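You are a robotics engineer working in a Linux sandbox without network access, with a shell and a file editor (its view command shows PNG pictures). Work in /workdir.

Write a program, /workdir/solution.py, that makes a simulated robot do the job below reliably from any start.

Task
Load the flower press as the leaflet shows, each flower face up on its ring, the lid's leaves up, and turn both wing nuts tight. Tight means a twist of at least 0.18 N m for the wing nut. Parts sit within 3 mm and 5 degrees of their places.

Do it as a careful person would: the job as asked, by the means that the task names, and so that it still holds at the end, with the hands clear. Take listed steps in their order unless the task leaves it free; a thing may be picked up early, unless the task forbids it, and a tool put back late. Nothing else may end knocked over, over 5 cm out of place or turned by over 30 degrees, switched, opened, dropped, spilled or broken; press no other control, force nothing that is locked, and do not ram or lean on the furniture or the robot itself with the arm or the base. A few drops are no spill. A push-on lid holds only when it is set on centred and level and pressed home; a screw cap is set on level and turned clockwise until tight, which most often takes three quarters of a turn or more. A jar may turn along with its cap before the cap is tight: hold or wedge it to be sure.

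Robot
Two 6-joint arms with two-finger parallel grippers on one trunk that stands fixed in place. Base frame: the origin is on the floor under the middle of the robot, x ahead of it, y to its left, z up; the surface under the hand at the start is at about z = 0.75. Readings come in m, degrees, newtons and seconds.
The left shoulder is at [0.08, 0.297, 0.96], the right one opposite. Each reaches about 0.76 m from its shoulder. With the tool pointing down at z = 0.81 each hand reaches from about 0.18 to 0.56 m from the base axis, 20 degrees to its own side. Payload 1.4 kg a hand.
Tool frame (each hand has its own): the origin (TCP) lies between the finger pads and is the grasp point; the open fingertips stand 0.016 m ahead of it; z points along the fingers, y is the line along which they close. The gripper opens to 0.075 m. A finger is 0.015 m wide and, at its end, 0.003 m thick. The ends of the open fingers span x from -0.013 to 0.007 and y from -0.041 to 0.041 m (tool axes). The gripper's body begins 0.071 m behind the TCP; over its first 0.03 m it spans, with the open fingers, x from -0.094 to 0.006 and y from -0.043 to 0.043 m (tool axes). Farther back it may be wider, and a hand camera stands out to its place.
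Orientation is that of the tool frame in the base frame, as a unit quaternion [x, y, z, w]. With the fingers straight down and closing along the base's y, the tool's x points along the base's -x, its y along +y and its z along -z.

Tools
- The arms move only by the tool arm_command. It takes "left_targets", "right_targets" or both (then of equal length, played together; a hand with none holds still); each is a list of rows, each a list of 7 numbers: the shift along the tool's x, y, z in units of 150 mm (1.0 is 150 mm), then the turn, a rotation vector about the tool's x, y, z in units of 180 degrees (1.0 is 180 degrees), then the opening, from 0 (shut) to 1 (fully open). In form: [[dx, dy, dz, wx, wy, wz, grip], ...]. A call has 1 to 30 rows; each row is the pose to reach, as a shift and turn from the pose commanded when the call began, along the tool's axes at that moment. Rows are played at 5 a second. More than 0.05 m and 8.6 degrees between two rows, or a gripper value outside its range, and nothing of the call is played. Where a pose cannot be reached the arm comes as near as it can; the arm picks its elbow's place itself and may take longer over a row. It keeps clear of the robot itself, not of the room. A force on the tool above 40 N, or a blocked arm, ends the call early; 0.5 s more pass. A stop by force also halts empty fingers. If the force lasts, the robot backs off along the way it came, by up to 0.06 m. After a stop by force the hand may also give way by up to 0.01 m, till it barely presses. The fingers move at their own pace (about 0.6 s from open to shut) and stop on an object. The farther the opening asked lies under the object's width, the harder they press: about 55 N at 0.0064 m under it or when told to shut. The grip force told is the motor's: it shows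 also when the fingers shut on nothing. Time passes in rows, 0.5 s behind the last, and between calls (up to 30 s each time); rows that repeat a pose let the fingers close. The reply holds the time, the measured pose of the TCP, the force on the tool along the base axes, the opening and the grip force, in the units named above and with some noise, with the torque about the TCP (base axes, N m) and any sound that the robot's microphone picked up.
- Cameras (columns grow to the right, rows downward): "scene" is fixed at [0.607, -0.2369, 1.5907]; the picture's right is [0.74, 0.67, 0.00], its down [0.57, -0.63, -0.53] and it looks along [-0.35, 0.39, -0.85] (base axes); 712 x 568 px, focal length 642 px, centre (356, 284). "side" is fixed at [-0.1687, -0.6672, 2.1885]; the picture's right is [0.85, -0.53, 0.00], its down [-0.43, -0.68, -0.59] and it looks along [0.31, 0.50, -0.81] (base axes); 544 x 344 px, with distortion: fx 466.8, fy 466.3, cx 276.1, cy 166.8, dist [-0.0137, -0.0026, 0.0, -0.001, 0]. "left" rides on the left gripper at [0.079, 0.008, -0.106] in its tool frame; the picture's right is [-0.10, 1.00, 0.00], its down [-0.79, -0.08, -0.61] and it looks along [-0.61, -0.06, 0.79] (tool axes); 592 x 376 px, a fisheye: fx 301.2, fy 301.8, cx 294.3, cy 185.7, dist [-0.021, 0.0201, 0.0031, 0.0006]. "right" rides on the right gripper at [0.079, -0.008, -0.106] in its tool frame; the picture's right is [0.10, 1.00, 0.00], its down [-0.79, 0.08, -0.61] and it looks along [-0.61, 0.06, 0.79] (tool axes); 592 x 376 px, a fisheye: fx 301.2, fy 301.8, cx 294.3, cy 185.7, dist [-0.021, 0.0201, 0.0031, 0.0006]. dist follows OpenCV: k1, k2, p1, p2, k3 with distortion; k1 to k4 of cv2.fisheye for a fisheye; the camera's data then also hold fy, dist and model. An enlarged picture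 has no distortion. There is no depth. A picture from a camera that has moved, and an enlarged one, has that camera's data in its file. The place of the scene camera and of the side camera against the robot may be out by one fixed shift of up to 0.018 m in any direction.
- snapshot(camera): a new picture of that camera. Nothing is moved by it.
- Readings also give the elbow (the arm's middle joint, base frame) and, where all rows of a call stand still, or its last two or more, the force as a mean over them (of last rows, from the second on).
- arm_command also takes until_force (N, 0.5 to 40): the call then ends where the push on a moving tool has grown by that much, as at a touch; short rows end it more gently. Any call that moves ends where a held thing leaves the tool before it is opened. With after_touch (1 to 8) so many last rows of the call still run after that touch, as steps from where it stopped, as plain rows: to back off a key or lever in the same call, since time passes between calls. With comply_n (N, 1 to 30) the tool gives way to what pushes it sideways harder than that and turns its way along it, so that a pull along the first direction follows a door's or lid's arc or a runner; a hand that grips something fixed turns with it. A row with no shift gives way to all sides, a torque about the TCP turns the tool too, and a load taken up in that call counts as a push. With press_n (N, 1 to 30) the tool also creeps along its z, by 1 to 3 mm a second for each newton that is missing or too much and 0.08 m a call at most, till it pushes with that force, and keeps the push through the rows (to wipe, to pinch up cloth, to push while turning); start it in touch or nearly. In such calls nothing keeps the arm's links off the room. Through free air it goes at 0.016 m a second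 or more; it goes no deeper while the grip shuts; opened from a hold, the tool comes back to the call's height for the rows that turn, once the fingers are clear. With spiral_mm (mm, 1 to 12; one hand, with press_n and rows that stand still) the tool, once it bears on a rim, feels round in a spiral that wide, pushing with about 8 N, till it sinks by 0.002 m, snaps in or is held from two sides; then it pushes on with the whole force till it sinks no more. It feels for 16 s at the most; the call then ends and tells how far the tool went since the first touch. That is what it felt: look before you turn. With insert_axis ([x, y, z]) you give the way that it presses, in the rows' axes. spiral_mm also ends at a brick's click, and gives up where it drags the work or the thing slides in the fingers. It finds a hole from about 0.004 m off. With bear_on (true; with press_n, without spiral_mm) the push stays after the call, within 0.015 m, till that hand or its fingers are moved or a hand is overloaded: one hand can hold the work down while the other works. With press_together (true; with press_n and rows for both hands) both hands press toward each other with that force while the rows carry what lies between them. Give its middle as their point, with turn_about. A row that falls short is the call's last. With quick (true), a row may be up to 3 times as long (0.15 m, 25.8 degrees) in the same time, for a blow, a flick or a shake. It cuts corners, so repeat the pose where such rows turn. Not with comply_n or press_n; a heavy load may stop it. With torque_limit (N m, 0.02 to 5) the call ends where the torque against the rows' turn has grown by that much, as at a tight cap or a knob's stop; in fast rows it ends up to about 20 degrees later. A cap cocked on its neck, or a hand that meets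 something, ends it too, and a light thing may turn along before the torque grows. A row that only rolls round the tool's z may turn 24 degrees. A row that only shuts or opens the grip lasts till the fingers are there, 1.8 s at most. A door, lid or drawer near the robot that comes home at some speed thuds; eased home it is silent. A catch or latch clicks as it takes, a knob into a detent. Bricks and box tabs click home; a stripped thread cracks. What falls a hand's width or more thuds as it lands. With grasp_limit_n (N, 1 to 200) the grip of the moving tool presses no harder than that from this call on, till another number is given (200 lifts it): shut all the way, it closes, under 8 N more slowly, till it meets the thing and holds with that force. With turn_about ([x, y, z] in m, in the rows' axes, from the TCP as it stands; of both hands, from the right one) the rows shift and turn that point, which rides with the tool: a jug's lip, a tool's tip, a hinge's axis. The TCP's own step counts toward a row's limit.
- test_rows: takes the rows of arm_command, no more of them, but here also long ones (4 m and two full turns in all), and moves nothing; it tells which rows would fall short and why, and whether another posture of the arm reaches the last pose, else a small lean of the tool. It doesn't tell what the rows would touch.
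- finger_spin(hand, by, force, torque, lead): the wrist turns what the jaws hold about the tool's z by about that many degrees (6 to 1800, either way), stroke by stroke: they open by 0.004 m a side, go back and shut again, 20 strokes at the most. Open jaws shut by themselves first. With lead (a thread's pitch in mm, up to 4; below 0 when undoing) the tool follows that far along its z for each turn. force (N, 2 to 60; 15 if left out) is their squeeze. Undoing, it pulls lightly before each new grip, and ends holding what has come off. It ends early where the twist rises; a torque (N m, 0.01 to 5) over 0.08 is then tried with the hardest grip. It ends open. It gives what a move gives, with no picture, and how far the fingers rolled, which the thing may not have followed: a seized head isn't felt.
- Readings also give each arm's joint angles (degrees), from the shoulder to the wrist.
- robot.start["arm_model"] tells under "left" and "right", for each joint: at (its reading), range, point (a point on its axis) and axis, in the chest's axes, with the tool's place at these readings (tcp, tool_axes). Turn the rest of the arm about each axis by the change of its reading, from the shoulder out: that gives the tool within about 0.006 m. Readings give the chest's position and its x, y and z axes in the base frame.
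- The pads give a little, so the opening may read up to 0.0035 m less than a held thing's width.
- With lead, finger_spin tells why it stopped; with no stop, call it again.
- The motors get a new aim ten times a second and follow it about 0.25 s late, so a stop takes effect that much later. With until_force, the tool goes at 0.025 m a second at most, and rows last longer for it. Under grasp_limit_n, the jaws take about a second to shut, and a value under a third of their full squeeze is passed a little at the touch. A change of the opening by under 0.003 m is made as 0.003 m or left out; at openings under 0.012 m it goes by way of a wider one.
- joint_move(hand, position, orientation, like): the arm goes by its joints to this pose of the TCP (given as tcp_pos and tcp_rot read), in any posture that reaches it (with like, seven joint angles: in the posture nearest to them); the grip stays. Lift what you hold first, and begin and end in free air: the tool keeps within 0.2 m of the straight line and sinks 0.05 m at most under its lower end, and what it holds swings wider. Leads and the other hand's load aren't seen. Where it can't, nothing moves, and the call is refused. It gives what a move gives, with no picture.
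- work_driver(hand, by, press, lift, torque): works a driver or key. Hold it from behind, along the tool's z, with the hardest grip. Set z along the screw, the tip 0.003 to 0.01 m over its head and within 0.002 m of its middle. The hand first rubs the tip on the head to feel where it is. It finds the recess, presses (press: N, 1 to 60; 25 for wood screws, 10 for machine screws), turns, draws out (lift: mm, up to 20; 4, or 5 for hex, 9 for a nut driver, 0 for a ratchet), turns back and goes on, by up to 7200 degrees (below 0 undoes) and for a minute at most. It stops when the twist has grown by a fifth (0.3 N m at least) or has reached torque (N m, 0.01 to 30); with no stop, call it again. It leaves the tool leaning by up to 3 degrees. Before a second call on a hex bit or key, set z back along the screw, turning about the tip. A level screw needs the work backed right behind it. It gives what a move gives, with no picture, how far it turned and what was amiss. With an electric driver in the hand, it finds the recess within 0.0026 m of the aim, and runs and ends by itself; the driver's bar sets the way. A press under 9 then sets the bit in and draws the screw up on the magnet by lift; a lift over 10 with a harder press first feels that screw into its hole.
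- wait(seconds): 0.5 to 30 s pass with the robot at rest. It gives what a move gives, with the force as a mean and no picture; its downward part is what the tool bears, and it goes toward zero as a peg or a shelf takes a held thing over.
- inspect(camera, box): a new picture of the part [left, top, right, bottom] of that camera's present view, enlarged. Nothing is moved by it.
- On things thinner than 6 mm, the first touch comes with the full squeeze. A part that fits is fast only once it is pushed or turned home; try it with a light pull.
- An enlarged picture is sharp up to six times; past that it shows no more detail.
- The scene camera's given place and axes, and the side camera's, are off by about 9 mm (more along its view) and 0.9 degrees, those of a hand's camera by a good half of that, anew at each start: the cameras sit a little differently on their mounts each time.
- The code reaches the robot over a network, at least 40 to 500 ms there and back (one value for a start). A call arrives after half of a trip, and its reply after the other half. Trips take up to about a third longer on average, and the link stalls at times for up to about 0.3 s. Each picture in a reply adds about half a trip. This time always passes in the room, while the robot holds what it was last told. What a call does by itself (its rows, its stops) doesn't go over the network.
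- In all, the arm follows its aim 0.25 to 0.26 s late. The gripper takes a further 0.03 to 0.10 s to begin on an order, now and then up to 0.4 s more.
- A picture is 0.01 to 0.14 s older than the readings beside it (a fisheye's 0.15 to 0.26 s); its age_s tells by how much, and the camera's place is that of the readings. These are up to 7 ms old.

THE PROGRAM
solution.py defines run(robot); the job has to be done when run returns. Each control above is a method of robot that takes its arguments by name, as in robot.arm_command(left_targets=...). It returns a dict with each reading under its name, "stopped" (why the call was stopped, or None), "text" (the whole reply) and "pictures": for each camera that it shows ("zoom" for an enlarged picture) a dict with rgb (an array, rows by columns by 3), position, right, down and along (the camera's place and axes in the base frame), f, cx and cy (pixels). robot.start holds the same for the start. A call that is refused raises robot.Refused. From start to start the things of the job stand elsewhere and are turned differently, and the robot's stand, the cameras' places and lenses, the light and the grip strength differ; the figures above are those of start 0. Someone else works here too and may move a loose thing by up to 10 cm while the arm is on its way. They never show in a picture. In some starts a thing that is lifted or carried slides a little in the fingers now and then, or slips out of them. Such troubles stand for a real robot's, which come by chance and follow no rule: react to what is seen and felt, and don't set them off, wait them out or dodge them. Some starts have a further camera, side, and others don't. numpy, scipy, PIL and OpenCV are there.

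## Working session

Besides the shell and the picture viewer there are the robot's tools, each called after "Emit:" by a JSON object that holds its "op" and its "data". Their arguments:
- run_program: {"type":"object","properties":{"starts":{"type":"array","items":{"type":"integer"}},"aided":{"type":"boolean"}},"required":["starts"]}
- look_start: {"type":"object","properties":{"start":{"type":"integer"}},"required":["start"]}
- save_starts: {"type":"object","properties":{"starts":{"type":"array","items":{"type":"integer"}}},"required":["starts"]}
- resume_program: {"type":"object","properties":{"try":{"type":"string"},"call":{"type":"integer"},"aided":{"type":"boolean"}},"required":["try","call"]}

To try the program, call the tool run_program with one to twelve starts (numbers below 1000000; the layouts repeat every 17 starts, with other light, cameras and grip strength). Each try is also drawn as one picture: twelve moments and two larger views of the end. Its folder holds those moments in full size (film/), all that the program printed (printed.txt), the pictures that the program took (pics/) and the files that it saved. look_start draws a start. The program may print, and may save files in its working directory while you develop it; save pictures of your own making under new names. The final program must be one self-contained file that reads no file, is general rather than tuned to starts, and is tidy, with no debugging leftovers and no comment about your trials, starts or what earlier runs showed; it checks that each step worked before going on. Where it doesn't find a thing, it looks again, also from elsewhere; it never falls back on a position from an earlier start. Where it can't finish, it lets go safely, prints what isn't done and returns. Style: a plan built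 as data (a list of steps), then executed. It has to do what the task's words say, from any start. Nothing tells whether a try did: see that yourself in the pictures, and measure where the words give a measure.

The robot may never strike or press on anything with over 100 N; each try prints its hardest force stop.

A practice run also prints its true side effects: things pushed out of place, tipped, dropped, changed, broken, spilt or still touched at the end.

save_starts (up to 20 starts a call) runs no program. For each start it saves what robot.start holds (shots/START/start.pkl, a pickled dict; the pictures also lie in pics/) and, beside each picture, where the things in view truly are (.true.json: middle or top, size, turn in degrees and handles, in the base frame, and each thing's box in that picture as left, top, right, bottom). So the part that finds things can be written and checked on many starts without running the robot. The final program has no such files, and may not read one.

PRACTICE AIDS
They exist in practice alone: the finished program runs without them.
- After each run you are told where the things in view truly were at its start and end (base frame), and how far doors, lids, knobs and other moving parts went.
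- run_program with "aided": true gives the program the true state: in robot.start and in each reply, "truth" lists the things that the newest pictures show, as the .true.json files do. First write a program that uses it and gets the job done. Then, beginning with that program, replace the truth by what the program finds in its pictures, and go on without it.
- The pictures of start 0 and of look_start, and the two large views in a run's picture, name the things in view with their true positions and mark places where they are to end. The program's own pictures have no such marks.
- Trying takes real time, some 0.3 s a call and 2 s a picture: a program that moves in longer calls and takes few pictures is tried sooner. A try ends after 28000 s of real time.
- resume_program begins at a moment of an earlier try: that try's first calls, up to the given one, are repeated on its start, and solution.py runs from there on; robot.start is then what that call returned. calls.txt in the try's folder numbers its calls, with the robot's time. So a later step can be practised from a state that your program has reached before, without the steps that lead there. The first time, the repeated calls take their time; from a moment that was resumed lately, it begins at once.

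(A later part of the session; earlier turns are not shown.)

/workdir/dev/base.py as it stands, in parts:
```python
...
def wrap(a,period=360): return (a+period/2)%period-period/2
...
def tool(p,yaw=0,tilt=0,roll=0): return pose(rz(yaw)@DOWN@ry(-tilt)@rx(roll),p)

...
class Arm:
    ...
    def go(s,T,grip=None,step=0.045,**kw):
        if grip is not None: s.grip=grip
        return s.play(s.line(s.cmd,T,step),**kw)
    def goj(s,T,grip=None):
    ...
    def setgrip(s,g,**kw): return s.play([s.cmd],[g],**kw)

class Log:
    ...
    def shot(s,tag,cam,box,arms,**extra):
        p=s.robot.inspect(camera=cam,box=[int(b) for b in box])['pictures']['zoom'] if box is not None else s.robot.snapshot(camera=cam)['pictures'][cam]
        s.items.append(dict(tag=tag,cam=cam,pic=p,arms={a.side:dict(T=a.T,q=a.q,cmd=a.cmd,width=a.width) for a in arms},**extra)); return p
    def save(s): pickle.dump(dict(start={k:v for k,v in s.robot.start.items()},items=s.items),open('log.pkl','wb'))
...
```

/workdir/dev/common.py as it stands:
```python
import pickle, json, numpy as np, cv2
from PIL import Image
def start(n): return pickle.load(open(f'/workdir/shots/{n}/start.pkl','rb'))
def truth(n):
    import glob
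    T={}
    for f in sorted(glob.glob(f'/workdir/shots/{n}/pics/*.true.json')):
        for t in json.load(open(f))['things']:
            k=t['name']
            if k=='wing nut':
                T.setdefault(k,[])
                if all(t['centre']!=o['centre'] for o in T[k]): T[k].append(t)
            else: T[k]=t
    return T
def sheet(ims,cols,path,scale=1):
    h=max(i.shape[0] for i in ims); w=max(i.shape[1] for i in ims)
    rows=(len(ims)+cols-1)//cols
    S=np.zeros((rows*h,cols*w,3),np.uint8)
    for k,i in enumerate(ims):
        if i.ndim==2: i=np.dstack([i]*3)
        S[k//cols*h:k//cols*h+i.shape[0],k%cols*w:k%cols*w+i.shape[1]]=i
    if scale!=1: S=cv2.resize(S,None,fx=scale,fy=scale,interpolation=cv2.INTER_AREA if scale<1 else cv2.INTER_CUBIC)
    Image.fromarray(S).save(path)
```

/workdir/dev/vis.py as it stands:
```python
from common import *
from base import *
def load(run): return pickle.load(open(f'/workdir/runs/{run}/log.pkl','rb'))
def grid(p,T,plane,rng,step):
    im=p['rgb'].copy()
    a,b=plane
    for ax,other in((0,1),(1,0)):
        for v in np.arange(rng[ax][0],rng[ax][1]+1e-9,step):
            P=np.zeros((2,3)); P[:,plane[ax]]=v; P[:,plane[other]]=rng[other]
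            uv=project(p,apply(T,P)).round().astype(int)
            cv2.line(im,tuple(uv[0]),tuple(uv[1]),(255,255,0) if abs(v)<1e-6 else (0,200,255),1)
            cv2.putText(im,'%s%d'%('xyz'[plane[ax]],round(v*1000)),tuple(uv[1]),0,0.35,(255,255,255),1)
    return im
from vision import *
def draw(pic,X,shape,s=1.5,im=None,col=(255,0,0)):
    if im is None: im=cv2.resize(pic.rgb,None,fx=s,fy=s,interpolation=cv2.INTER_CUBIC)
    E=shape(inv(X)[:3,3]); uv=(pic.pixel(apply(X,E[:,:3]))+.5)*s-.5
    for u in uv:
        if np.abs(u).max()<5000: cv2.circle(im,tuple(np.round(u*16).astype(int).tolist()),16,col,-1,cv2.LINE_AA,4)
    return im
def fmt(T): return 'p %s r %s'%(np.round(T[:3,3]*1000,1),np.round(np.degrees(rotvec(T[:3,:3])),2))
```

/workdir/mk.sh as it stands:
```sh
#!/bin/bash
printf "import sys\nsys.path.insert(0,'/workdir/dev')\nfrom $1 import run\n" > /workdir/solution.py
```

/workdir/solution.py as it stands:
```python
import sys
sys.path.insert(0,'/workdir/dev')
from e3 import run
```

View /workdir/start0/pics/000_scene.png

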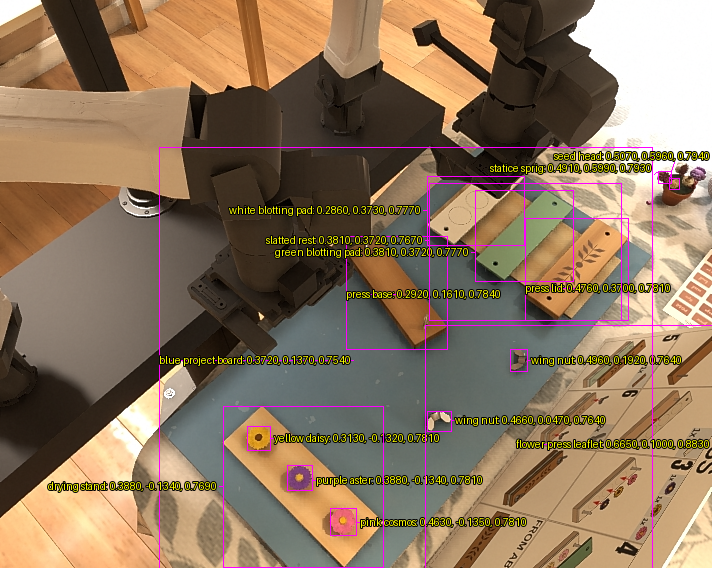

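```bash
cd /workdir; cat v/all.txt | head -150; ls v; ls runs; cat dev/m9.py
```

```text
0 ['scene', 'right', 'left', 'side'] [0.3097, 0.2489, 1.0005] [0.2664, -0.0614, 1.0071] [-0.0001, 0.0, 0.9601] [ 0.607  -0.2369  1.5907] (568, 712, 3) (376, 592, 3) 301.2
     press base [0.292, 0.161, 0.784] [0.19, 0.056, 0.05] 164.0 0
     white blotting pad [0.286, 0.373, 0.777] [0.186, 0.054, 0.005] -91.0 0
     green blotting pad [0.381, 0.372, 0.777] [0.186, 0.054, 0.005] -91.0 0
     press lid [0.476, 0.37, 0.781] [0.19, 0.056, 0.012] -91.0 0
     pink cosmos [0.463, -0.135, 0.781] [0.03, 0.03, 0.004] -91.0 0
     yellow daisy [0.313, -0.132, 0.781] [0.03, 0.03, 0.004] -91.0 0
     purple aster [0.388, -0.134, 0.781] [0.03, 0.03, 0.004] -91.0 0
     wing nut [0.466, 0.047, 0.764] [0.034, 0.014, 0.02] 68.0 112
     wing nut [0.496, 0.192, 0.764] [0.034, 0.014, 0.02] -67.0 112
     slatted rest [0.381, 0.372, 0.767] [0.14, 0.27, 0.016] -91.0 0
     blue project board [0.372, 0.137, 0.754] [0.7, 0.34, 0.009] -91.0 0
     drying stand [0.388, -0.134, 0.769] [0.07, 0.22, 0.02] -91.0 0
     flower press leaflet [0.665, 0.1, 0.883] [0.42, 0.193, 0.265] -90.0 0
     statice sprig [0.491, 0.599, 0.793] [0.022, 0.016, 0.029] 180.0 0
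     seed head [0.507, 0.596, 0.794] [0.014, 0.018, 0.031] 180.0 0
     small cotton boll [0.487, 0.609, 0.788] [0.024, 0.014, 0.019] 180.0 0
1 ['scene', 'right', 'left', 'side'] [0.2912, 0.418, 0.9781] [0.2233, -0.5008, 1.0166] [-0.0002, 0.0001, 0.9599] [ 0.9201 -0.5281  1.576 ] (568, 712, 3) (376, 592, 3) 301.2
     press base [0.45, -0.007, 0.784] [0.19, 0.056, 0.05] -128.0 0
     white blotting pad [0.391, 0.196, 0.777] [0.186, 0.054, 0.005] -90.0 0
     green blotting pad [0.486, 0.196, 0.777] [0.186, 0.054, 0.005] -90.0 0
     press lid [0.581, 0.195, 0.781] [0.19, 0.056, 0.012] -90.0 0
     pink cosmos [0.572, -0.31, 0.781] [0.03, 0.03, 0.004] -90.0 0
     yellow daisy [0.422, -0.309, 0.781] [0.03, 0.03, 0.004] -90.0 0
     purple aster [0.497, -0.309, 0.781] [0.03, 0.03, 0.004] -90.0 0
     wing nut [0.601, 0.022, 0.764] [0.034, 0.014, 0.02] -103.0 112
     wing nut [0.48, -0.185, 0.764] [0.034, 0.014, 0.02] 135.0 112
     statice sprig [0.591, 0.449, 0.793] [0.022, 0.016, 0.029] 180.0 0
     small cotton boll [0.587, 0.459, 0.788] [0.024, 0.014, 0.019] 180.0 0
     bunny tail [0.604, 0.473, 0.799] [0.012, 0.014, 0.04] 180.0 0
     seed head [0.606, 0.446, 0.794] [0.014, 0.018, 0.031] 180.0 0
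     cotton boll [0.598, 0.487, 0.791] [0.018, 0.026, 0.025] 180.0 0
     slatted rest [0.486, 0.196, 0.767] [0.14, 0.27, 0.016] -90.0 0
     straw flower [0.62, 0.454, 0.799] [0.015, 0.014, 0.041] 180.0 0
2 ['scene', 'right', 'left', 'side'] [0.2548, 0.0961, 1.0175] [0.3107, -0.1224, 1.0035] [0.0002, 0.0, 0.96] [0.191  0.6939 1.4471] (568, 712, 3) (376, 592, 3) 301.2
     press base [0.508, 0.015, 0.784] [0.19, 0.056, 0.05] -180.0 0
     white blotting pad [0.318, 0.328, 0.777] [0.186, 0.054, 0.005] -89.0 0
     green blotting pad [0.413, 0.33, 0.777] [0.186, 0.054, 0.005] -89.0 0
     press lid [0.508, 0.332, 0.781] [0.19, 0.056, 0.012] -89.0 0
     pink cosmos [0.513, -0.173, 0.781] [0.03, 0.03, 0.004] -89.0 0
     yellow daisy [0.363, -0.176, 0.781] [0.03, 0.03, 0.004] -89.0 0
     purple aster [0.438, -0.175, 0.781] [0.03, 0.03, 0.004] -89.0 0
     wing nut [0.596, 0.199, 0.755] [0.034, 0.014, 0.02] 88.0 112
     wing nut [0.432, 0.104, 0.764] [0.034, 0.014, 0.02] 165.0 112
     drying stand [0.438, -0.175, 0.769] [0.07, 0.22, 0.02] -89.0 0
     blue project board [0.412, 0.095, 0.754] [0.7, 0.34, 0.009] -89.0 0
     slatted rest [0.413, 0.33, 0.767] [0.14, 0.27, 0.016] -89.0 0
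3 ['scene', 'right', 'left', 'side'] [0.2691, -0.0159, 0.9799] [0.2752, -0.3297, 0.9791] [0.0001, 0.0001, 0.9599] [0.7621 0.3491 1.4941] (568, 712, 3) (376, 592, 3) 301.2
     press base [0.291, -0.123, 0.784] [0.19, 0.056, 0.05] 175.0 0
     white blotting pad [0.245, 0.182, 0.777] [0.186, 0.054, 0.005] -85.0 0
     green blotting pad [0.339, 0.19, 0.777] [0.186, 0.054, 0.005] -85.0 0
     press lid [0.434, 0.198, 0.781] [0.19, 0.056, 0.012] -85.0 0
     pink cosmos [0.471, -0.306, 0.781] [0.03, 0.03, 0.004] -85.0 0
     yellow daisy [0.321, -0.318, 0.781] [0.03, 0.03, 0.004] -85.0 0
     purple aster [0.396, -0.312, 0.781] [0.03, 0.03, 0.004] -85.0 0
     wing nut [0.451, -0.017, 0.764] [0.034, 0.014, 0.02] 165.0 112
     wing nut [0.449, -0.244, 0.764] [0.034, 0.014, 0.02] -9.0 112
     blue project board [0.354, -0.045, 0.754] [0.7, 0.34, 0.009] -85.0 0
     drying stand [0.396, -0.312, 0.769] [0.07, 0.22, 0.02] -85.0 0
     slatted rest [0.339, 0.19, 0.767] [0.14, 0.27, 0.016] -85.0 0
     flower press leaflet [0.665, -0.05, 0.883] [0.42, 0.193, 0.265] -90.0 0
4 ['scene', 'right', 'left', 'side'] [0.264, 0.0664, 0.9797] [0.2436, -0.4854, 1.0209] [-0.0002, 0.0002, 0.96] [ 0.9034 -0.3533  1.6505] (568, 712, 3) (376, 592, 3) 301.2
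     press base [0.401, -0.023, 0.784] [0.19, 0.056, 0.05] 37.0 0
     white blotting pad [0.373, 0.29, 0.777] [0.186, 0.054, 0.005] -89.0 0
     green blotting pad [0.468, 0.292, 0.777] [0.186, 0.054, 0.005] -89.0 0
     press lid [0.562, 0.293, 0.781] [0.19, 0.056, 0.012] -89.0 0
     pink cosmos [0.566, -0.212, 0.781] [0.03, 0.03, 0.004] -89.0 0
     yellow daisy [0.416, -0.214, 0.781] [0.03, 0.03, 0.004] -89.0 0
     purple aster [0.491, -0.213, 0.781] [0.03, 0.03, 0.004] -89.0 0
     wing nut [0.333, -0.172, 0.764] [0.034, 0.014, 0.02] -73.0 112
     wing nut [0.542, -0.128, 0.764] [0.034, 0.014, 0.02] -152.0 112
     blue project board [0.466, 0.057, 0.754] [0.7, 0.34, 0.009] -89.0 0
     slatted rest [0.467, 0.292, 0.767] [0.14, 0.27, 0.016] -89.0 0
     drying stand [0.491, -0.213, 0.769] [0.07, 0.22, 0.02] -89.0 0
5 ['scene', 'right', 'left', 'side'] [0.2932, 0.158, 0.9784] [0.2773, -0.4378, 0.9768] [0.0, -0.0, 0.9601] [ 1.2225 -0.6962  1.6334] (568, 712, 3) (376, 592, 3) 301.2
     press base [0.547, 0.033, 0.784] [0.19, 0.056, 0.05] -22.0 0
     white blotting pad [0.359, 0.366, 0.777] [0.186, 0.054, 0.005] -88.0 0
     green blotting pad [0.454, 0.369, 0.777] [0.186, 0.054, 0.005] -88.0 0
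     press lid [0.549, 0.372, 0.781] [0.19, 0.056, 0.012] -88.0 0
     pink cosmos [0.559, -0.133, 0.781] [0.03, 0.03, 0.004] -88.0 0
     yellow daisy [0.409, -0.137, 0.781] [0.03, 0.03, 0.004] -88.0 0
     purple aster [0.484, -0.135, 0.781] [0.03, 0.03, 0.004] -88.0 0
     wing nut [0.479, 0.231, 0.764] [0.034, 0.014, 0.02] 78.0 112
     wing nut [0.332, 0.161, 0.764] [0.034, 0.014, 0.02] 60.0 112
     blue project board [0.456, 0.134, 0.754] [0.7, 0.34, 0.009] -88.0 0
     slatted rest [0.454, 0.369, 0.767] [0.14, 0.27, 0.016] -88.0 0
     drying stand [0.484, -0.135, 0.769] [0.07, 0.22, 0.02] -88.0 0
6 ['scene', 'right', 'left', 'side'] [0.2718, 0.0327, 0.9797] [0.3226, -0.2259, 0.9785] [0.0001, 0.0, 0.9601] [0.7906 0.1777 1.5659] (568, 712, 3) (376, 592, 3) 301.2
     press base [0.417, -0.038, 0.784] [0.19, 0.056, 0.05] 87.0 0
     white blotting pad [0.277, 0.18, 0.777] [0.186, 0.054, 0.005] -90.0 0
     green blotting pad [0.372, 0.18, 0.777] [0.186, 0.054, 0.005] -90.0 0
     press lid [0.467, 0.181, 0.781] [0.19, 0.056, 0.012] -90.0 0
     pink cosmos [0.465, -0.324, 0.781] [0.03, 0.03, 0.004] -90.0 0
     yellow daisy [0.315, -0.325, 0.781] [0.03, 0.03, 0.004] -90.0 0
     purple aster [0.39, -0.324, 0.781] [0.03, 0.03, 0.004] -90.0 0
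     wing nut [0.268, -0.124, 0.764] [0.034, 0.014, 0.02] -51.0 112
     wing nut [0.515, -0.121, 0.764] [0.034, 0.014, 0.02] 127.0 112
     drying stand [0.39, -0.324, 0.769] [0.07, 0.22, 0.02] -90.0 0
     blue project board [0.369, -0.055, 0.754] [0.7, 0.34, 0.009] -90.0 0
     slatted rest [0.372, 0.18, 0.767] [0.14, 0.27, 0.016] -90.0 0
     flower press leaflet [0.659, -0.108, 0.883] [0.42, 0.193, 0.265] -90.0 0
7 ['scene', 'right', 'left', 'side'] [0.3058, 0.1317, 0.9785] [0.2607, -0.4663, 0.977] [0.0001, -0.0, 0.96] [ 0.6816 -0.5903  1.606 ] (568, 712, 3) (376, 592, 3) 301.2
     press base [0.51, 0.006, 0.784] [0.19, 0.056, 0.05] 166.0 0
     white blotting pad [0.375, 0.275, 0.777] [0.186, 0.054, 0.005] -90.0 0
     green blotting pad [0.47, 0.275, 0.777] [0.186, 0.054, 0.005] -90.0 0
     press lid [0.565, 0.275, 0.781] [0.19, 0.056, 0.012] -90.0 0
     pink cosmos [0.56, -0.23, 0.781] [0.03, 0.03, 0.004] -90.0 0
     yellow daisy [0.41, -0.23, 0.781] [0.03, 0.03, 0.004] -90.0 0
     purple aster [0.485, -0.23, 0.781] [0.03, 0.03, 0.004] -90.0 0
     wing nut [0.635, 0.135, 0.762] [0.034, 0.014, 0.02] 125.0 136
     wing nut [0.408, 0.149, 0.764] [0.034, 0.014, 0.02] -145.0 112
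     blue project board [0.465, 0.04, 0.754] [0.7, 0.34, 0.009] -90.0 0
     slatted rest [0.47, 0.275, 0.767] [0.14, 0.27, 0.016] -90.0 0
     drying stand [0.485, -0.23, 0.769] [0.07, 0.22, 0.02] -90.0 0
8 ['scene', 'right', 'left', 'side'] [0.2852, 0.1742, 1.0047] [0.2676, -0.4528, 0.9769] [0.0002, -0.0001, 0.9601] [1.1109 0.1251 1.5505] (568, 712, 3) (376, 592, 3) 301.2
     press base [0.501, 0.034, 0.784] [0.19, 0.056, 0.05] 73.0 0
     white blotting pad [0.386, 0.344, 0.777] [0.186, 0.054, 0.005] -91.0 0
     green blotting pad [0.481, 0.342, 0.777] [0.186, 0.054, 0.005] -91.0 0
     press lid [0.576, 0.339, 0.781] [0.19, 0.056, 0.012] -91.0 0
     pink cosmos [0.558, -0.166, 0.781] [0.03, 0.03, 0.004] -91.0 0
     yellow daisy [0.408, -0.162, 0.781] [0.03, 0.03, 0.004] -91.0 0
     purple aster [0.483, -0.164, 0.781] [0.03, 0.03, 0.004] -91.0 0
     wing nut [0.336, -0.101, 0.764] [0.034, 0.014, 0.02] 93.0 112
     wing nut [0.288, 0.051, 0.758] [0.034, 0.014, 0.02] -119.0 133
     blue project board [0.47, 0.107, 0.754] [0.7, 0.34, 0.009] -91.0 0
     slatted rest [0.481, 0.342, 0.767] [0.14, 0.27, 0.016] -91.0 0
     drying stand [0.483, -0.164, 0.769] [0.07, 0.22, 0.02] -91.0 0
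9 ['scene', 'right', 'left', 'side'] [0.2821, 0.1754, 1.0182] [0.285, -0.4287, 0.9766] [0.0, 0.0001, 0.9599] [ 0.7046 -0.5087  1.5885] (568, 712, 3) (376, 592, 3) 301.2
     press base [0.479, 0.096, 0.784] [0.19, 0.056, 0.05] -112.0 0
     white blotting pad [0.278, 0.341, 0.777] [0.186, 0.054, 0.005] -90.0 0
     green blotting pad [0.373, 0.341, 0.777] [0.186, 0.054, 0.005] -90.0 0
     press lid [0.468, 0.34, 0.781] [0.19, 0.056, 0.012] -90.0 0
     pink cosmos [0.463, -0.165, 0.781] [0.03, 0.03, 0.004] -90.0 0
     yellow daisy [0.313, -0.164, 0.781] [0.03, 0.03, 0.004] -90.0 0
     purple aster [0.388, -0.164, 0.781] [0.03, 0.03, 0.004] -90.0 0
     wing nut [0.536, -0.067, 0.762] [0.034, 0.014, 0.02] 159.0 136
     wing nut [0.282, 0.202, 0.764] [0.034, 0.014, 0.02] 154.0 112
     blue project board [0.368, 0.106, 0.754] [0.7, 0.34, 0.009] -90.0 0
     slatted rest [0.373, 0.341, 0.767] [0.14, 0.27, 0.016] -90.0 0
     drying stand [0.388, -0.164, 0.769] [0.07, 0.22, 0.02] -90.0 0
     flower press leaflet [0.665, 0.05, 0.883] [0.42, 0.193, 0.265] -90.0 0
10 ['scene', 'right', 'left', 'side'] [0.2644, 0.0705, 0.9794] [0.2526, -0.4757, 0.9766] [0.0, -0.0001, 0.9599] [ 1.0191 -0.3746  1.5372] (568, 712, 3) (376, 592, 3) 301.2
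     press base [0.374, 0.049, 0.784] [0.19, 0.056, 0.05] 106.0 0
     white blotting pad [0.37, 0.299, 0.777] [0.186, 0.054, 0.005] -89.0 0
     green blotting pad [0.465, 0.301, 0.777] [0.186, 0.054, 0.005] -89.0 0
     press lid [0.56, 0.303, 0.781] [0.19, 0.056, 0.012] -89.0 0
     pink cosmos [0.566, -0.202, 0.781] [0.03, 0.03, 0.004] -89.0 0
     yellow daisy [0.416, -0.205, 0.781] [0.03, 0.03, 0.004] -89.0 0
     purple aster [0.491, -0.204, 0.781] [0.03, 0.03, 0.004] -89.0 0
     wing nut [0.567, -0.276, 0.764] [0.034, 0.014, 0.02] -20.0 120
a.png
all.txt
b.png
s0.png
s1.png
s2.png
002_start2
003_start0
004_start0
004_start17
005_start0
006_start0
007_start0
007_start16
007_start3
007_start9
from bundle import *
J=load('006_start0')['items']+load('005_start0')['items']
def convex_hidden(eye,P,planes):
    a=planes[:,:3]@eye-planes[:,3]; b=P@planes[:,:3].T-planes[:,3]+0.15*MM; a=a+0.15*MM
    with np.errstate(divide='ignore',invalid='ignore'): t=a/(a-b)
    enter=np.where((a>0)&(b<=0),t,0).max(1); leave=np.where((a<=0)&(b>0),t,1).min(1)
    return (enter<leave)&~((a>0)&(b>0)).any(1)
d0=np.array([7,5.5,9.5,1.4,3.5, 6,2,11,3.5,17,12,16.3,16.5,13,19.5,8.5,17,5,9.5]); sd=np.array([.02,.5,.7,.3,.4]+[.1,1]+[1.5]*10+[.1,1])
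def nut(d):
    r0,r1,h,t,rb=d[:5]*MM; V=d[5:].reshape(-1,2)*MM
    def f(eye):
        out=[circle([0,0,0],r0,40),circle([0,0,h],r1,36),circle([0,0,0],rb,16,weight=.5),circle([0,0,h],rb,16,weight=.5)]
        k=(r0-r1)/h; az=np.arctan2(eye[1],eye[0]); c=(r0-k*eye[2])/np.hypot(*eye[:2])
        if abs(c)<1:
            for s in (-1,1):
                a=az+s*np.arccos(c); u=np.array([np.cos(a),np.sin(a),0]); out.append(segment(u*r0,u*r1+[0,0,h],h/7.5))
        a=np.arange(32)*np.pi/16; solids=[np.vstack([np.column_stack([np.cos(a),np.sin(a),a*0+k,a*0+r0]),[[0,0,-1,0],[0,0,1,h]]])]
        for s in (-1,1):
            for y in (-t,t):
                P=np.column_stack([s*V[:,0],V[:,0]*0+y,V[:,1]])
                out+=[segment(p,q,np.linalg.norm(p-q)/(n+.5)) for p,q,n in zip(P,P[1:],[4,8,4,4,4,6])]
            e=np.roll(V,-1,0)-V; nn=np.column_stack([e[:,1],-e[:,0]]); nn/=np.linalg.norm(nn,axis=1)[:,None]
            solids.append(np.vstack([np.column_stack([s*nn[:,0],nn[:,0]*0,nn[:,1],(nn*V).sum(1)]),[[0,1,0,t],[0,-1,0,t]]]))
        E=np.vstack(out); hid=np.any([convex_hidden(eye,E[:,:3],S) for S in solids],0)
        E[hid,7]=0
        return E
    return f
def vis_only(f): 
    def g(eye): E=f(eye); return E[E[:,7]>0]
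    return g
cent={0:(215,400),1:(290,440),2:(310,400),3:(245,330),4:(250,310),5:(235,275),12:(175,400),13:(285,495)}
views=[];p0=list(d0);sig=list(sd);K=len(d0)
for i,c in cent.items():
    pic=Picture(J[i]['pic']); best=None
    Rw=rz(68)@rx(112); Rc=rx(-0)@(rot(np.radians([1,3.9,-3.5]))@pic.told[:3,:3]).T@Rw
    for dist in (.15,.16,.17,.18):
      for du in (-15,0,15):
        for dv in (-15,0,15):
            ray=unit([c[0]+du-pic.c[0],c[1]+dv-pic.c[1],pic.f]); X0=pose(Rc,ray*dist-Rc@[0,0,.008])
            X,q,v,_=fit(pic,X0,vis_only(nut(d0)),reaches=(16,10,6,4,3),prior=(.01,.03))
            if best is None or q>best[1]: best=X,q
    X,q=best; print(i,q,np.linalg.norm(X[:3,3]))
    k=len(p0); p0+=[0]*6; sig+=[5,5,5,3,3,3]
    views.append((pic,lambda p,X=X,k=k:(X@delta(p[k:k+6]),nut(p[:K])),list(range(K))+list(range(k,k+6))))
p,s=bundle(np.array(p0,float),np.array(sig,float),views,(10,8,6,5,4,3,3,2,2,2))
print(p[:5],p[5:K].reshape(-1,2).tolist(),s[:K])
ims=[]
for (pic,f,_),c in zip(views,cent.values()):
    X,sh=f(p); im=draw(pic,X,vis_only(sh),s=2); im=np.pad(im,((260,260),(260,260),(0,0))); ims.append(im[c[1]*2:c[1]*2+520,c[0]*2:c[0]*2+520])
sheet(ims,4,'../v/a.png',.9)
```

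```bash
cd /workdir; sed -n '150,260p' v/all.txt | grep -E "^[0-9]|base|nut|board|lid|pink"; cat dev/bundle.py; cat dev/e3.py; python3 -c "
import sys; sys.path.insert(0,'dev')
from common import *
s=start(0); print(s.keys()); print(s['arm_model']['left']); print(s['arm_model']['right']); print(s['text'])
print({k:{a:b for a,b in v.items() if a!='rgb'} for k,v in s['pictures'].items()})"
```

```text
     wing nut [0.567, -0.276, 0.764] [0.034, 0.014, 0.02] -20.0 120
     wing nut [0.341, -0.142, 0.764] [0.034, 0.014, 0.02] -132.0 112
     blue project board [0.465, 0.066, 0.754] [0.7, 0.34, 0.009] -89.0 0
11 ['scene', 'right', 'left', 'side'] [0.2772, 0.4416, 0.9777] [0.2448, -0.4834, 1.0086] [-0.0, 0.0001, 0.9601] [0.17   0.4751 1.6714] (568, 712, 3) (376, 592, 3) 301.2
     press base [0.365, 0.085, 0.784] [0.19, 0.056, 0.05] -8.0 0
     press lid [0.513, 0.255, 0.781] [0.19, 0.056, 0.012] -88.0 0
     pink cosmos [0.523, -0.25, 0.781] [0.03, 0.03, 0.004] -88.0 0
     wing nut [0.597, 0.043, 0.759] [0.034, 0.014, 0.02] 94.0 148
     wing nut [0.524, -0.182, 0.764] [0.034, 0.014, 0.02] 152.0 112
12 ['scene', 'right', 'left', 'side'] [0.2961, 0.1545, 1.019] [0.265, -0.456, 0.9765] [-0.0, -0.0001, 0.9599] [ 0.7731 -0.4992  1.5948] (568, 712, 3) (376, 592, 3) 301.2
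     press base [0.393, 0.052, 0.784] [0.19, 0.056, 0.05] -2.0 0
     press lid [0.49, 0.324, 0.781] [0.19, 0.056, 0.012] -86.0 0
     pink cosmos [0.524, -0.18, 0.781] [0.03, 0.03, 0.004] -86.0 0
     wing nut [0.234, 0.014, 0.76] [0.034, 0.014, 0.02] -41.0 123
     wing nut [0.595, 0.006, 0.757] [0.034, 0.014, 0.02] -7.0 90
     blue project board [0.408, 0.082, 0.754] [0.7, 0.34, 0.009] -86.0 0
13 ['scene', 'right', 'left', 'side'] [0.266, 0.0598, 0.9797] [0.3136, -0.2399, 0.979] [-0.0002, -0.0, 0.9599] [ 0.6813 -0.4543  1.5139] (568, 712, 3) (376, 592, 3) 301.2
     press base [0.469, -0.033, 0.784] [0.19, 0.056, 0.05] 89.0 0
     press lid [0.514, 0.219, 0.781] [0.19, 0.056, 0.012] -90.0 0
     pink cosmos [0.509, -0.286, 0.781] [0.03, 0.03, 0.004] -90.0 0
     wing nut [0.209, 0.07, 0.754] [0.034, 0.014, 0.02] 60.0 123
     wing nut [0.323, -0.033, 0.764] [0.034, 0.014, 0.02] 86.0 112
     blue project board [0.414, -0.016, 0.754] [0.7, 0.34, 0.009] -90.0 0
14 ['scene', 'right', 'left', 'side'] [0.2738, 0.4524, 0.9767] [0.2508, -0.4759, 0.9768] [-0.0002, -0.0001, 0.9599] [0.8567 0.6508 1.3867] (568, 712, 3) (376, 592, 3) 301.2
     press base [0.395, 0.028, 0.784] [0.19, 0.056, 0.05] -17.0 0
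     press lid [0.566, 0.246, 0.781] [0.19, 0.056, 0.012] -88.0 0
     pink cosmos [0.575, -0.259, 0.781] [0.03, 0.03, 0.004] -88.0 0
     wing nut [0.423, -0.12, 0.764] [0.034, 0.014, 0.02] -170.0 112
     wing nut [0.614, 0.036, 0.764] [0.034, 0.014, 0.02] 148.0 112
15 ['scene', 'right', 'left', 'side'] [0.3346, 0.2113, 0.9783] [0.2775, -0.436, 0.9776] [-0.0002, -0.0001, 0.96] [ 0.1898 -0.4912  1.6516] (568, 712, 3) (376, 592, 3) 301.2
     press base [0.547, 0.121, 0.784] [0.19, 0.056, 0.05] -50.0 0
     press lid [0.532, 0.352, 0.781] [0.19, 0.056, 0.012] -86.0 0
     pink cosmos [0.565, -0.152, 0.781] [0.03, 0.03, 0.004] -86.0 0
     wing nut [0.593, -0.239, 0.759] [0.034, 0.014, 0.02] 13.0 141
     wing nut [0.438, 0.079, 0.764] [0.034, 0.014, 0.02] 32.0 112
     blue project board [0.45, 0.111, 0.754] [0.7, 0.34, 0.009] -86.0 0
16 ['scene', 'right', 'left', 'side'] [0.2627, 0.0731, 1.0015] [0.3274, -0.2207, 0.9785] [-0.0002, 0.0001, 0.9599] [0.7439 0.4337 1.523 ] (568, 712, 3) (376, 592, 3) 301.2
     press base [0.43, -0.089, 0.784] [0.19, 0.056, 0.05] -176.0 0
     press lid [0.425, 0.305, 0.781] [0.19, 0.056, 0.012] -84.0 0
     pink cosmos [0.469, -0.198, 0.781] [0.03, 0.03, 0.004] -84.0 0
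     wing nut [0.484, 0.093, 0.764] [0.034, 0.014, 0.02] -91.0 112
     wing nut [0.223, -0.074, 0.764] [0.034, 0.014, 0.02] -96.0 112
     blue project board [0.348, 0.061, 0.754] [0.7, 0.34, 0.009] -84.0 0
from vis import *
np.set_printoptions(suppress=True,linewidth=200,precision=2)
def bundle(p0,sig,views,reaches=(6,4,3,2,2,2)):
    """views: list of (pic, f) ; f(p)->(X,shape), idx of params used"""
    p=p0.copy()
    for reach in reaches:
        H=np.diag(1/sig**2); b=(p0-p)/sig**2; allr=[]
        for pic,f,idx in views:
            X,sh=f(p); eye=inv(X)[:3,3]; E=sh(eye); Q=apply(X,E[:,:3]); uv=pic.pixel(Q)
            t=pic.pixel(Q+1e-4*E[:,3:6]@X[:3,:3].T)-uv; t/=np.linalg.norm(t,axis=1)[:,None]+1e-12
            n=np.column_stack([t[:,1],-t[:,0]]); ok=pic.sees(uv)
            off,g=search(pic,uv,n,E[:,6],reach); sc=max(.5,reach*.3)
            w=np.minimum(g/(g.max(1,keepdims=True)+1e-9)*np.minimum(1,g/0.15),0.7)/(1+(off/sc)**2)**2; j=w.argmax(1); i=np.arange(len(j)); r,w=off[i,j],w[i,j]*ok*E[:,7]
            J=np.zeros((len(r),len(idx)))
            for c,k in enumerate(idx):
                q=p.copy(); q[k]+=sig[k]*1e-4; X2,sh2=f(q); E2=sh2(eye)
                if len(E2)==len(E): J[:,c]=((pic.pixel(apply(X2,E2[:,:3]))-uv)*n).sum(1)/(sig[k]*1e-4)
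            H[np.ix_(idx,idx)]+=(J.T*w)@J/sc**2; b[idx]+=(J.T*w)@r/sc**2; allr.append(np.where(w>.01,r,9)[ok])
        p=p+np.linalg.solve(H,b); a=np.concatenate(allr)
        print(reach,'inl %.2f med %.2f'%((np.abs(a)<1).mean(),np.median(np.abs(a))))
    return p,np.sqrt(np.diag(np.linalg.inv(H)))
def delta(v): return pose(rot(np.radians(v[3:6])),v[:3]*MM)
def mount(side):
    s=1 if side=='left' else -1
    al=unit([-.6091,-.0597*s,.7908]); rt=unit([-.0973*s,.9952,0]); rt=unit(rt-al*(rt@al))
    return pose(np.column_stack([rt,np.cross(al,rt),al]),[.0796,.008*s,-.1061])
from base import *
def run(robot):
    L,R=Arm(robot,'left'),Arm(robot,'right'); log=Log(robot)
    T={t['name']:t for t in robot.start['truth']}
    G=np.array(T['green blotting pad']['centre']); B=np.array(T['press base']['centre']); A=np.array(T['purple aster']['centre'])
    rng=np.random.default_rng(1)
    try:
        R.goj(tool([0.38,A[1]+0.08,0.86],10))
        for g in (1,0.45,0):
            R.setgrip(g); log.shot('f','right',[130,100,460,376],[L,R])
        R.goj(tool([0.3,-0.35,0.95],0),1)
        L.goj(tool([0.38,G[1]-0.18,0.86],-10))
        for g in (1,0.45,0):
            L.setgrip(g); log.shot('f','left',[130,100,460,376],[L,R])
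        L.grip=1; k=0
        for yaw in (-110,-85,-60,-30,0,30,60,85):
            n=0
            while n<3:
                X=tool([0,0,0],yaw+rng.uniform(-10,10),rng.uniform(-30,30),rng.uniform(-25,25)); ray=X[:3,:3]@[-np.sin(.3),0,np.cos(.3)]
                X[:3,3]=G+[rng.uniform(-.05,.0),0,0]-ray*rng.uniform(.2,.26)-X[:3,:3]@[.0795,0,-.106]
                q=L.kin.ik(X,L.q); k+=1
                if k>3000: break
                if q is None or X[2,3]<0.84 or apply(X,[-.1,0,-.06])[0]>G[0]+0.2: continue
                L.goj(X); n+=1; log.shot('L','left',[90,0,500,250],[L,R])
        X=tool([G[0]-0.03,G[1]-.03,0.86],-88); L.goj(X)
        for d in np.eye(6)[[0,1,2,5]]:
            for sg in (1,-1):
                D=X@pose(rot(d[3:]*sg*.13),d[:3]*sg*.015)
                L.play([D,D,D,X]); log.shot('B','left',[90,0,500,250],[L,R])
    finally: log.save()
dict_keys(['stopped', 'text', 'clock', 'left_tcp_pos', 'left_tcp_rot', 'left_contact_force', 'left_ft_torque', 'left_grip_width', 'left_gripper_force', 'left_joint angles', 'left_elbow', 'right_tcp_pos', 'right_tcp_rot', 'right_contact_force', 'right_ft_torque', 'right_grip_width', 'right_gripper_force', 'right_joint angles', 'right_elbow', 'chest position', 'chest axes', 'pictures', 'arm_model'])
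{'at': [9.93, 4.94, 0.0, 94.62, 79.6, 90.19, 10.01], 'range': [[-148.0, 173.0], [-88.0, 118.0], [0.0, 0.0], [2.0, 175.0], [-88.0, 88.0], [2.0, 178.0], [-118.0, 118.0]], 'point': [[0.06, 0.3, -0.0409], [0.0797, 0.2965, 0.0], [0.0797, 0.2965, 0.0], [0.1021, 0.2926, 0.263], [0.3499, 0.2492, 0.2815], [0.3898, 0.2423, 0.2081], [0.3515, 0.2491, 0.1722]], 'axis': [[0.0, 0.0, -1.0], [0.1725, 0.985, 0.0], [0.0, 0.0, 0.0], [0.1725, 0.985, 0.0], [0.1725, 0.985, 0.0], [0.9849, -0.1724, 0.0146], [-0.0149, -0.0008, 0.9999]], 'slides': [False, False, False, False, False, False, False], 'tcp': [0.3094, 0.2491, 0.0406], 'tool_axes': [[-0.9999, -0.0014, -0.0149], [-0.0015, 1.0, 0.0008], [0.0149, 0.0008, -0.9999]]}
{'at': [43.68, 16.82, 0.0, 79.04, 84.22, 90.16, 43.71], 'range': [[-148.0, 173.0], [-88.0, 118.0], [0.0, 0.0], [2.0, 175.0], [-88.0, 88.0], [2.0, 178.0], [-118.0, 118.0]], 'point': [[0.06, -0.3, -0.0409], [0.0744, -0.2862, 0.0], [0.0744, -0.2862, 0.0], [0.1297, -0.2334, 0.2527], [0.3104, -0.0609, 0.2874], [0.3389, -0.0337, 0.2133], [0.3104, -0.0611, 0.1781]], 'axis': [[0.0, 0.0, 1.0], [-0.6906, 0.7232, 0.0], [0.0, 0.0, 0.0], [-0.6906, 0.7232, 0.0], [-0.6906, 0.7232, 0.0], [-0.7232, -0.6906, 0.0014], [0.0009, -0.0029, -1.0]], 'slides': [False, False, False, False, False, False, False], 'tcp': [0.2665, -0.0614, 0.047], 'tool_axes': [[-1.0, 0.0006, -0.0009], [0.0006, 1.0, -0.0029], [0.0009, -0.0029, -1.0]]}
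clock: 0.0
left_tcp_pos: [0.3097, 0.2489, 1.0005]
left_tcp_rot: [-0.001, 1.0, 0.0, 0.008]
left_contact_force: [0.6, 0.4, -0.4]
left_ft_torque: [-0.01, 0.0, -0.01]
left_grip_width: 0.075
left_gripper_force: 0.0
left_joint angles: [9.9, 4.9, 0.0, 94.6, 79.6, 90.2, 10.0]
left_elbow: [0.1021, 0.293, 1.2231]
right_tcp_pos: [0.2664, -0.0614, 1.0071]
right_tcp_rot: [0.001, 1.0, -0.002, 0.001]
right_contact_force: [0.3, -0.4, -0.4]
right_ft_torque: [-0.01, 0.02, -0.02]
right_grip_width: 0.075
right_gripper_force: 0.0
right_joint angles: [43.7, 16.8, 0.0, 79.0, 84.2, 90.2, 43.7]
right_elbow: [0.1301, -0.2329, 1.213]
chest position: [-0.0001, 0.0, 0.9601]
chest axes: [[1.0, -0.0004, 0.0], [0.0004, 1.0, 0.0], [0.0, 0.0, 1.0]]
{'scene': {'position': array([ 0.607 , -0.2369,  1.5907]), 'right': array([0.7438, 0.6684, 0.    ]), 'down': array([ 0.5664, -0.6303, -0.5309]), 'along': array([-0.3549,  0.3949, -0.8474]), 'f': 642.4, 'cx': 356.0, 'cy': 284.0, 'age_s': 0.043}, 'right': {'position': array([ 0.1863, -0.0693,  1.1135]), 'right': array([-0.0971,  0.9952, -0.0011]), 'down': array([0.7871, 0.0775, 0.6119]), 'along': array([ 0.6091,  0.0585, -0.791 ]), 'f': 301.2, 'cx': 294.3, 'cy': 185.7, 'fy': 301.8, 'dist': array([-0.021 ,  0.0201,  0.0031,  0.0006]), 'model': 'fisheye', 'age_s': 0.195}, 'left': {'position': array([0.2277, 0.2568, 1.1053]), 'right': array([0.0965, 0.9953, 0.0039]), 'down': array([ 0.7785, -0.078 ,  0.6228]), 'along': array([ 0.6203, -0.0571, -0.7823]), 'f': 301.2, 'cx': 294.3, 'cy': 185.7, 'fy': 301.8, 'dist': array([-0.021 ,  0.0201,  0.0031,  0.0006]), 'model': 'fisheye', 'age_s': 0.164}, 'side': {'position': array([-0.1687, -0.6672,  2.1885]), 'right': array([ 0.8456, -0.5338,  0.    ]), 'down': array([-0.4315, -0.6835, -0.5887]), 'along': array([ 0.3143,  0.4978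, -0.8084]), 'f': 466.8, 'cx': 276.1, 'cy': 166.8, 'fy': 466.3, 'dist': array([-0.0137, -0.0026,  0.    , -0.001 ,  0.    ]), 'model': 'radial', 'age_s': 0.03}}
```

```bash
cd /workdir; cat > dev/e4.py <<'E'
from base import *
def run(robot):
    L,R=Arm(robot,'left'),Arm(robot,'right'); log=Log(robot)
    T={t['name']:t for t in robot.start['truth']}
    B=np.array(T['press base']['centre']); yaw=wrap(T['press base']['yaw'],180)
    try:
        R.goj(tool([0.25,-0.35,0.95],0),1)
        L.goj(tool([B[0],B[1],0.86],yaw)); log.shot('b','left',[90,0,500,250],[L,R])
        L.go(tool([B[0],B[1],0.783],yaw)); log.shot('b','left',[90,0,500,250],[L,R])
        r=L.setgrip(0,grasp_limit_n=25); print(r['text'])
        L.go(tool([B[0],B[1],0.80],yaw)); log.shot('b','left',[90,0,500,250],[L,R])
        L.go(tool([0.33,0.06,0.80],-90)); L.go(tool([0.33,0.06,0.781],-90),step=.005); print(L.r['text'])
        L.setgrip(1); L.go(tool([0.33,0.06,0.86],-90)); log.shot('b','left',[90,0,500,250],[L,R])
        L.goj(tool([0.30,0.06,0.85],0,15)); log.shot('b','left',[90,0,500,250],[L,R])
        L.goj(tool([0.28,0.30,0.95],0))
        for yaw,tilt,p in ((0,15,[.30,.06,.85]),(60,10,[.32,.0,.85]),(120,0,[.36,.0,.85])):
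            R.goj(tool(p,yaw,tilt)); log.shot('b','right',[90,0,500,250],[L,R])
        R.goj(tool([0.25,-0.35,0.95],0),1)
    finally: log.save()
E
./mk.sh e4
```

```text
(no output)
```

Emit:
{"op": "run_program", "data": {"starts": [0], "aided": true}}

```text
start 0: the program ran to its end; ended at 40 s after 23 calls; force stops 0; side effects: none; picture: runs/008_start0/film.png
truly, at the start (base frame, m): press base middle [0.292, 0.161, 0.784], turned 164.0 degrees; white blotting pad middle [0.286, 0.373, 0.777], turned -91.0 degrees; green blotting pad middle [0.381, 0.372, 0.777], turned -91.0 degrees; press lid middle [0.476, 0.37, 0.781], turned -91.0 degrees; pink cosmos middle [0.463, -0.135, 0.781], turned -91.0 degrees; yellow daisy middle [0.313, -0.132, 0.781], turned -91.0 degrees; purple aster middle [0.388, -0.134, 0.781], turned -91.0 degrees; wing nut middle [0.466, 0.047, 0.764], turned 68.0 degrees; wing nut middle [0.496, 0.192, 0.764], turned -67.0 degrees; slatted rest middle [0.381, 0.372, 0.767], turned -91.0 degrees; blue project board middle [0.372, 0.137, 0.754], turned -91.0 degrees; drying stand middle [0.388, -0.134, 0.769], turned -91.0 degrees; flower press leaflet middle [0.665, 0.1, 0.883], turned -90.0 degrees; statice sprig middle [0.491, 0.599, 0.793], turned 180.0 degrees; seed head middle [0.507, 0.596, 0.794], turned 180.0 degrees; small cotton boll middle [0.487, 0.609, 0.788], turned 180.0 degrees
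truly, at the end (base frame, m): press base middle [0.293, 0.162, 0.784], turned 164.0 degrees; white blotting pad middle [0.286, 0.373, 0.777], turned -91.0 degrees; green blotting pad middle [0.381, 0.372, 0.777], turned -91.0 degrees; press lid middle [0.476, 0.37, 0.781], turned -91.0 degrees; pink cosmos middle [0.463, -0.135, 0.781], turned -91.0 degrees; yellow daisy middle [0.313, -0.132, 0.781], turned -91.0 degrees; purple aster middle [0.388, -0.134, 0.781], turned -91.0 degrees; wing nut middle [0.466, 0.047, 0.764], turned 68.0 degrees; wing nut middle [0.496, 0.192, 0.764], turned -67.0 degrees; slatted rest middle [0.381, 0.372, 0.767], turned -91.0 degrees; blue project board middle [0.372, 0.137, 0.754], turned -91.0 degrees; drying stand middle [0.388, -0.134, 0.769], turned -91.0 degrees; statice sprig middle [0.491, 0.599, 0.793], turned 180.0 degrees; seed head middle [0.507, 0.596, 0.794], turned 180.0 degrees; small cotton boll middle [0.487, 0.609, 0.788], turned 180.0 degrees; flat-back gem middle [0.489, 0.583, 0.752], turned 180.0 degrees
clock: 10.5
left_tcp_pos: [0.2903, 0.1539, 0.7912]
left_tcp_rot: [0.137, 0.99, -0.021, -0.002]
left_contact_force: [-0.9, -0.9, 4.2]
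left_mean force: [-0.32, -1.0, 4.48]
left_ft_torque: [-0.04, 0.05, 0.03]
left_grip_width: 0.0
left_gripper_force: 43.1
left_joint angles: [28.9, 23.7, 0.0, 122.5, 33.1, 87.7, 13.1]
left_elbow: [0.17, 0.239, 1.2019]
right_tcp_pos: [0.2499, -0.351, 0.9501]
right_tcp_rot: [0.002, 1.0, -0.006, -0.002]
right_contact_force: [0.2, -0.1, -0.7]
right_mean force: [0.4, 0.18, 0.02]
right_ft_torque: [-0.01, 0.0, -0.01]
right_grip_width: 0.075
right_gripper_force: 0.1
right_joint angles: [-11.8, -6.6, 0.0, 117.7, 69.0, 90.8, -11.6]
right_elbow: [0.0499, -0.298, 1.2222]
left joints allow a turn about the tool's z of: [140.0, -110.0]
chest position: [-0.0001, 0.0, 0.9601]
chest axes: [[1.0, 0.0, 0.0], [0.0, 1.0, 0.0], [0.0, 0.0, 1.0]]
clock: 16.5
left_tcp_pos: [0.3308, 0.0602, 0.7833]
left_tcp_rot: [0.705, 0.709, -0.001, 0.004]
left_contact_force: [-0.1, 0.5, -0.7]
left_ft_torque: [0.05, -0.02, 0.01]
left_grip_width: 0.0
left_gripper_force: 42.7
left_joint angles: [46.3, 38.2, 0.0, 100.3, 41.1, 89.9, -43.4]
left_elbow: [0.1871, 0.1681, 1.167]
right_tcp_pos: [0.2498, -0.351, 0.9501]
right_tcp_rot: [0.002, 1.0, -0.006, -0.002]
right_contact_force: [0.3, 0.2, 0.1]
right_ft_torque: [-0.02, 0.0, 0.01]
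right_grip_width: 0.075
right_gripper_force: 0.1
right_joint angles: [-11.8, -6.6, 0.0, 117.7, 69.0, 90.8, -11.6]
right_elbow: [0.0499, -0.298, 1.2222]
left joints allow a turn about the tool's z of: [70.0, -170.0]
chest position: [-0.0001, 0.0, 0.9601]
chest axes: [[1.0, 0.0, 0.0], [0.0, 1.0, 0.0], [0.0, 0.0, 1.0]]
```

```bash
cd /workdir/dev; python3 -c "
from vis import *
I=load('008_start0')['items']
sheet([i['pic']['rgb'] for i in I],4,'../v/a.png',.8)"
```

```text
(no output)
```

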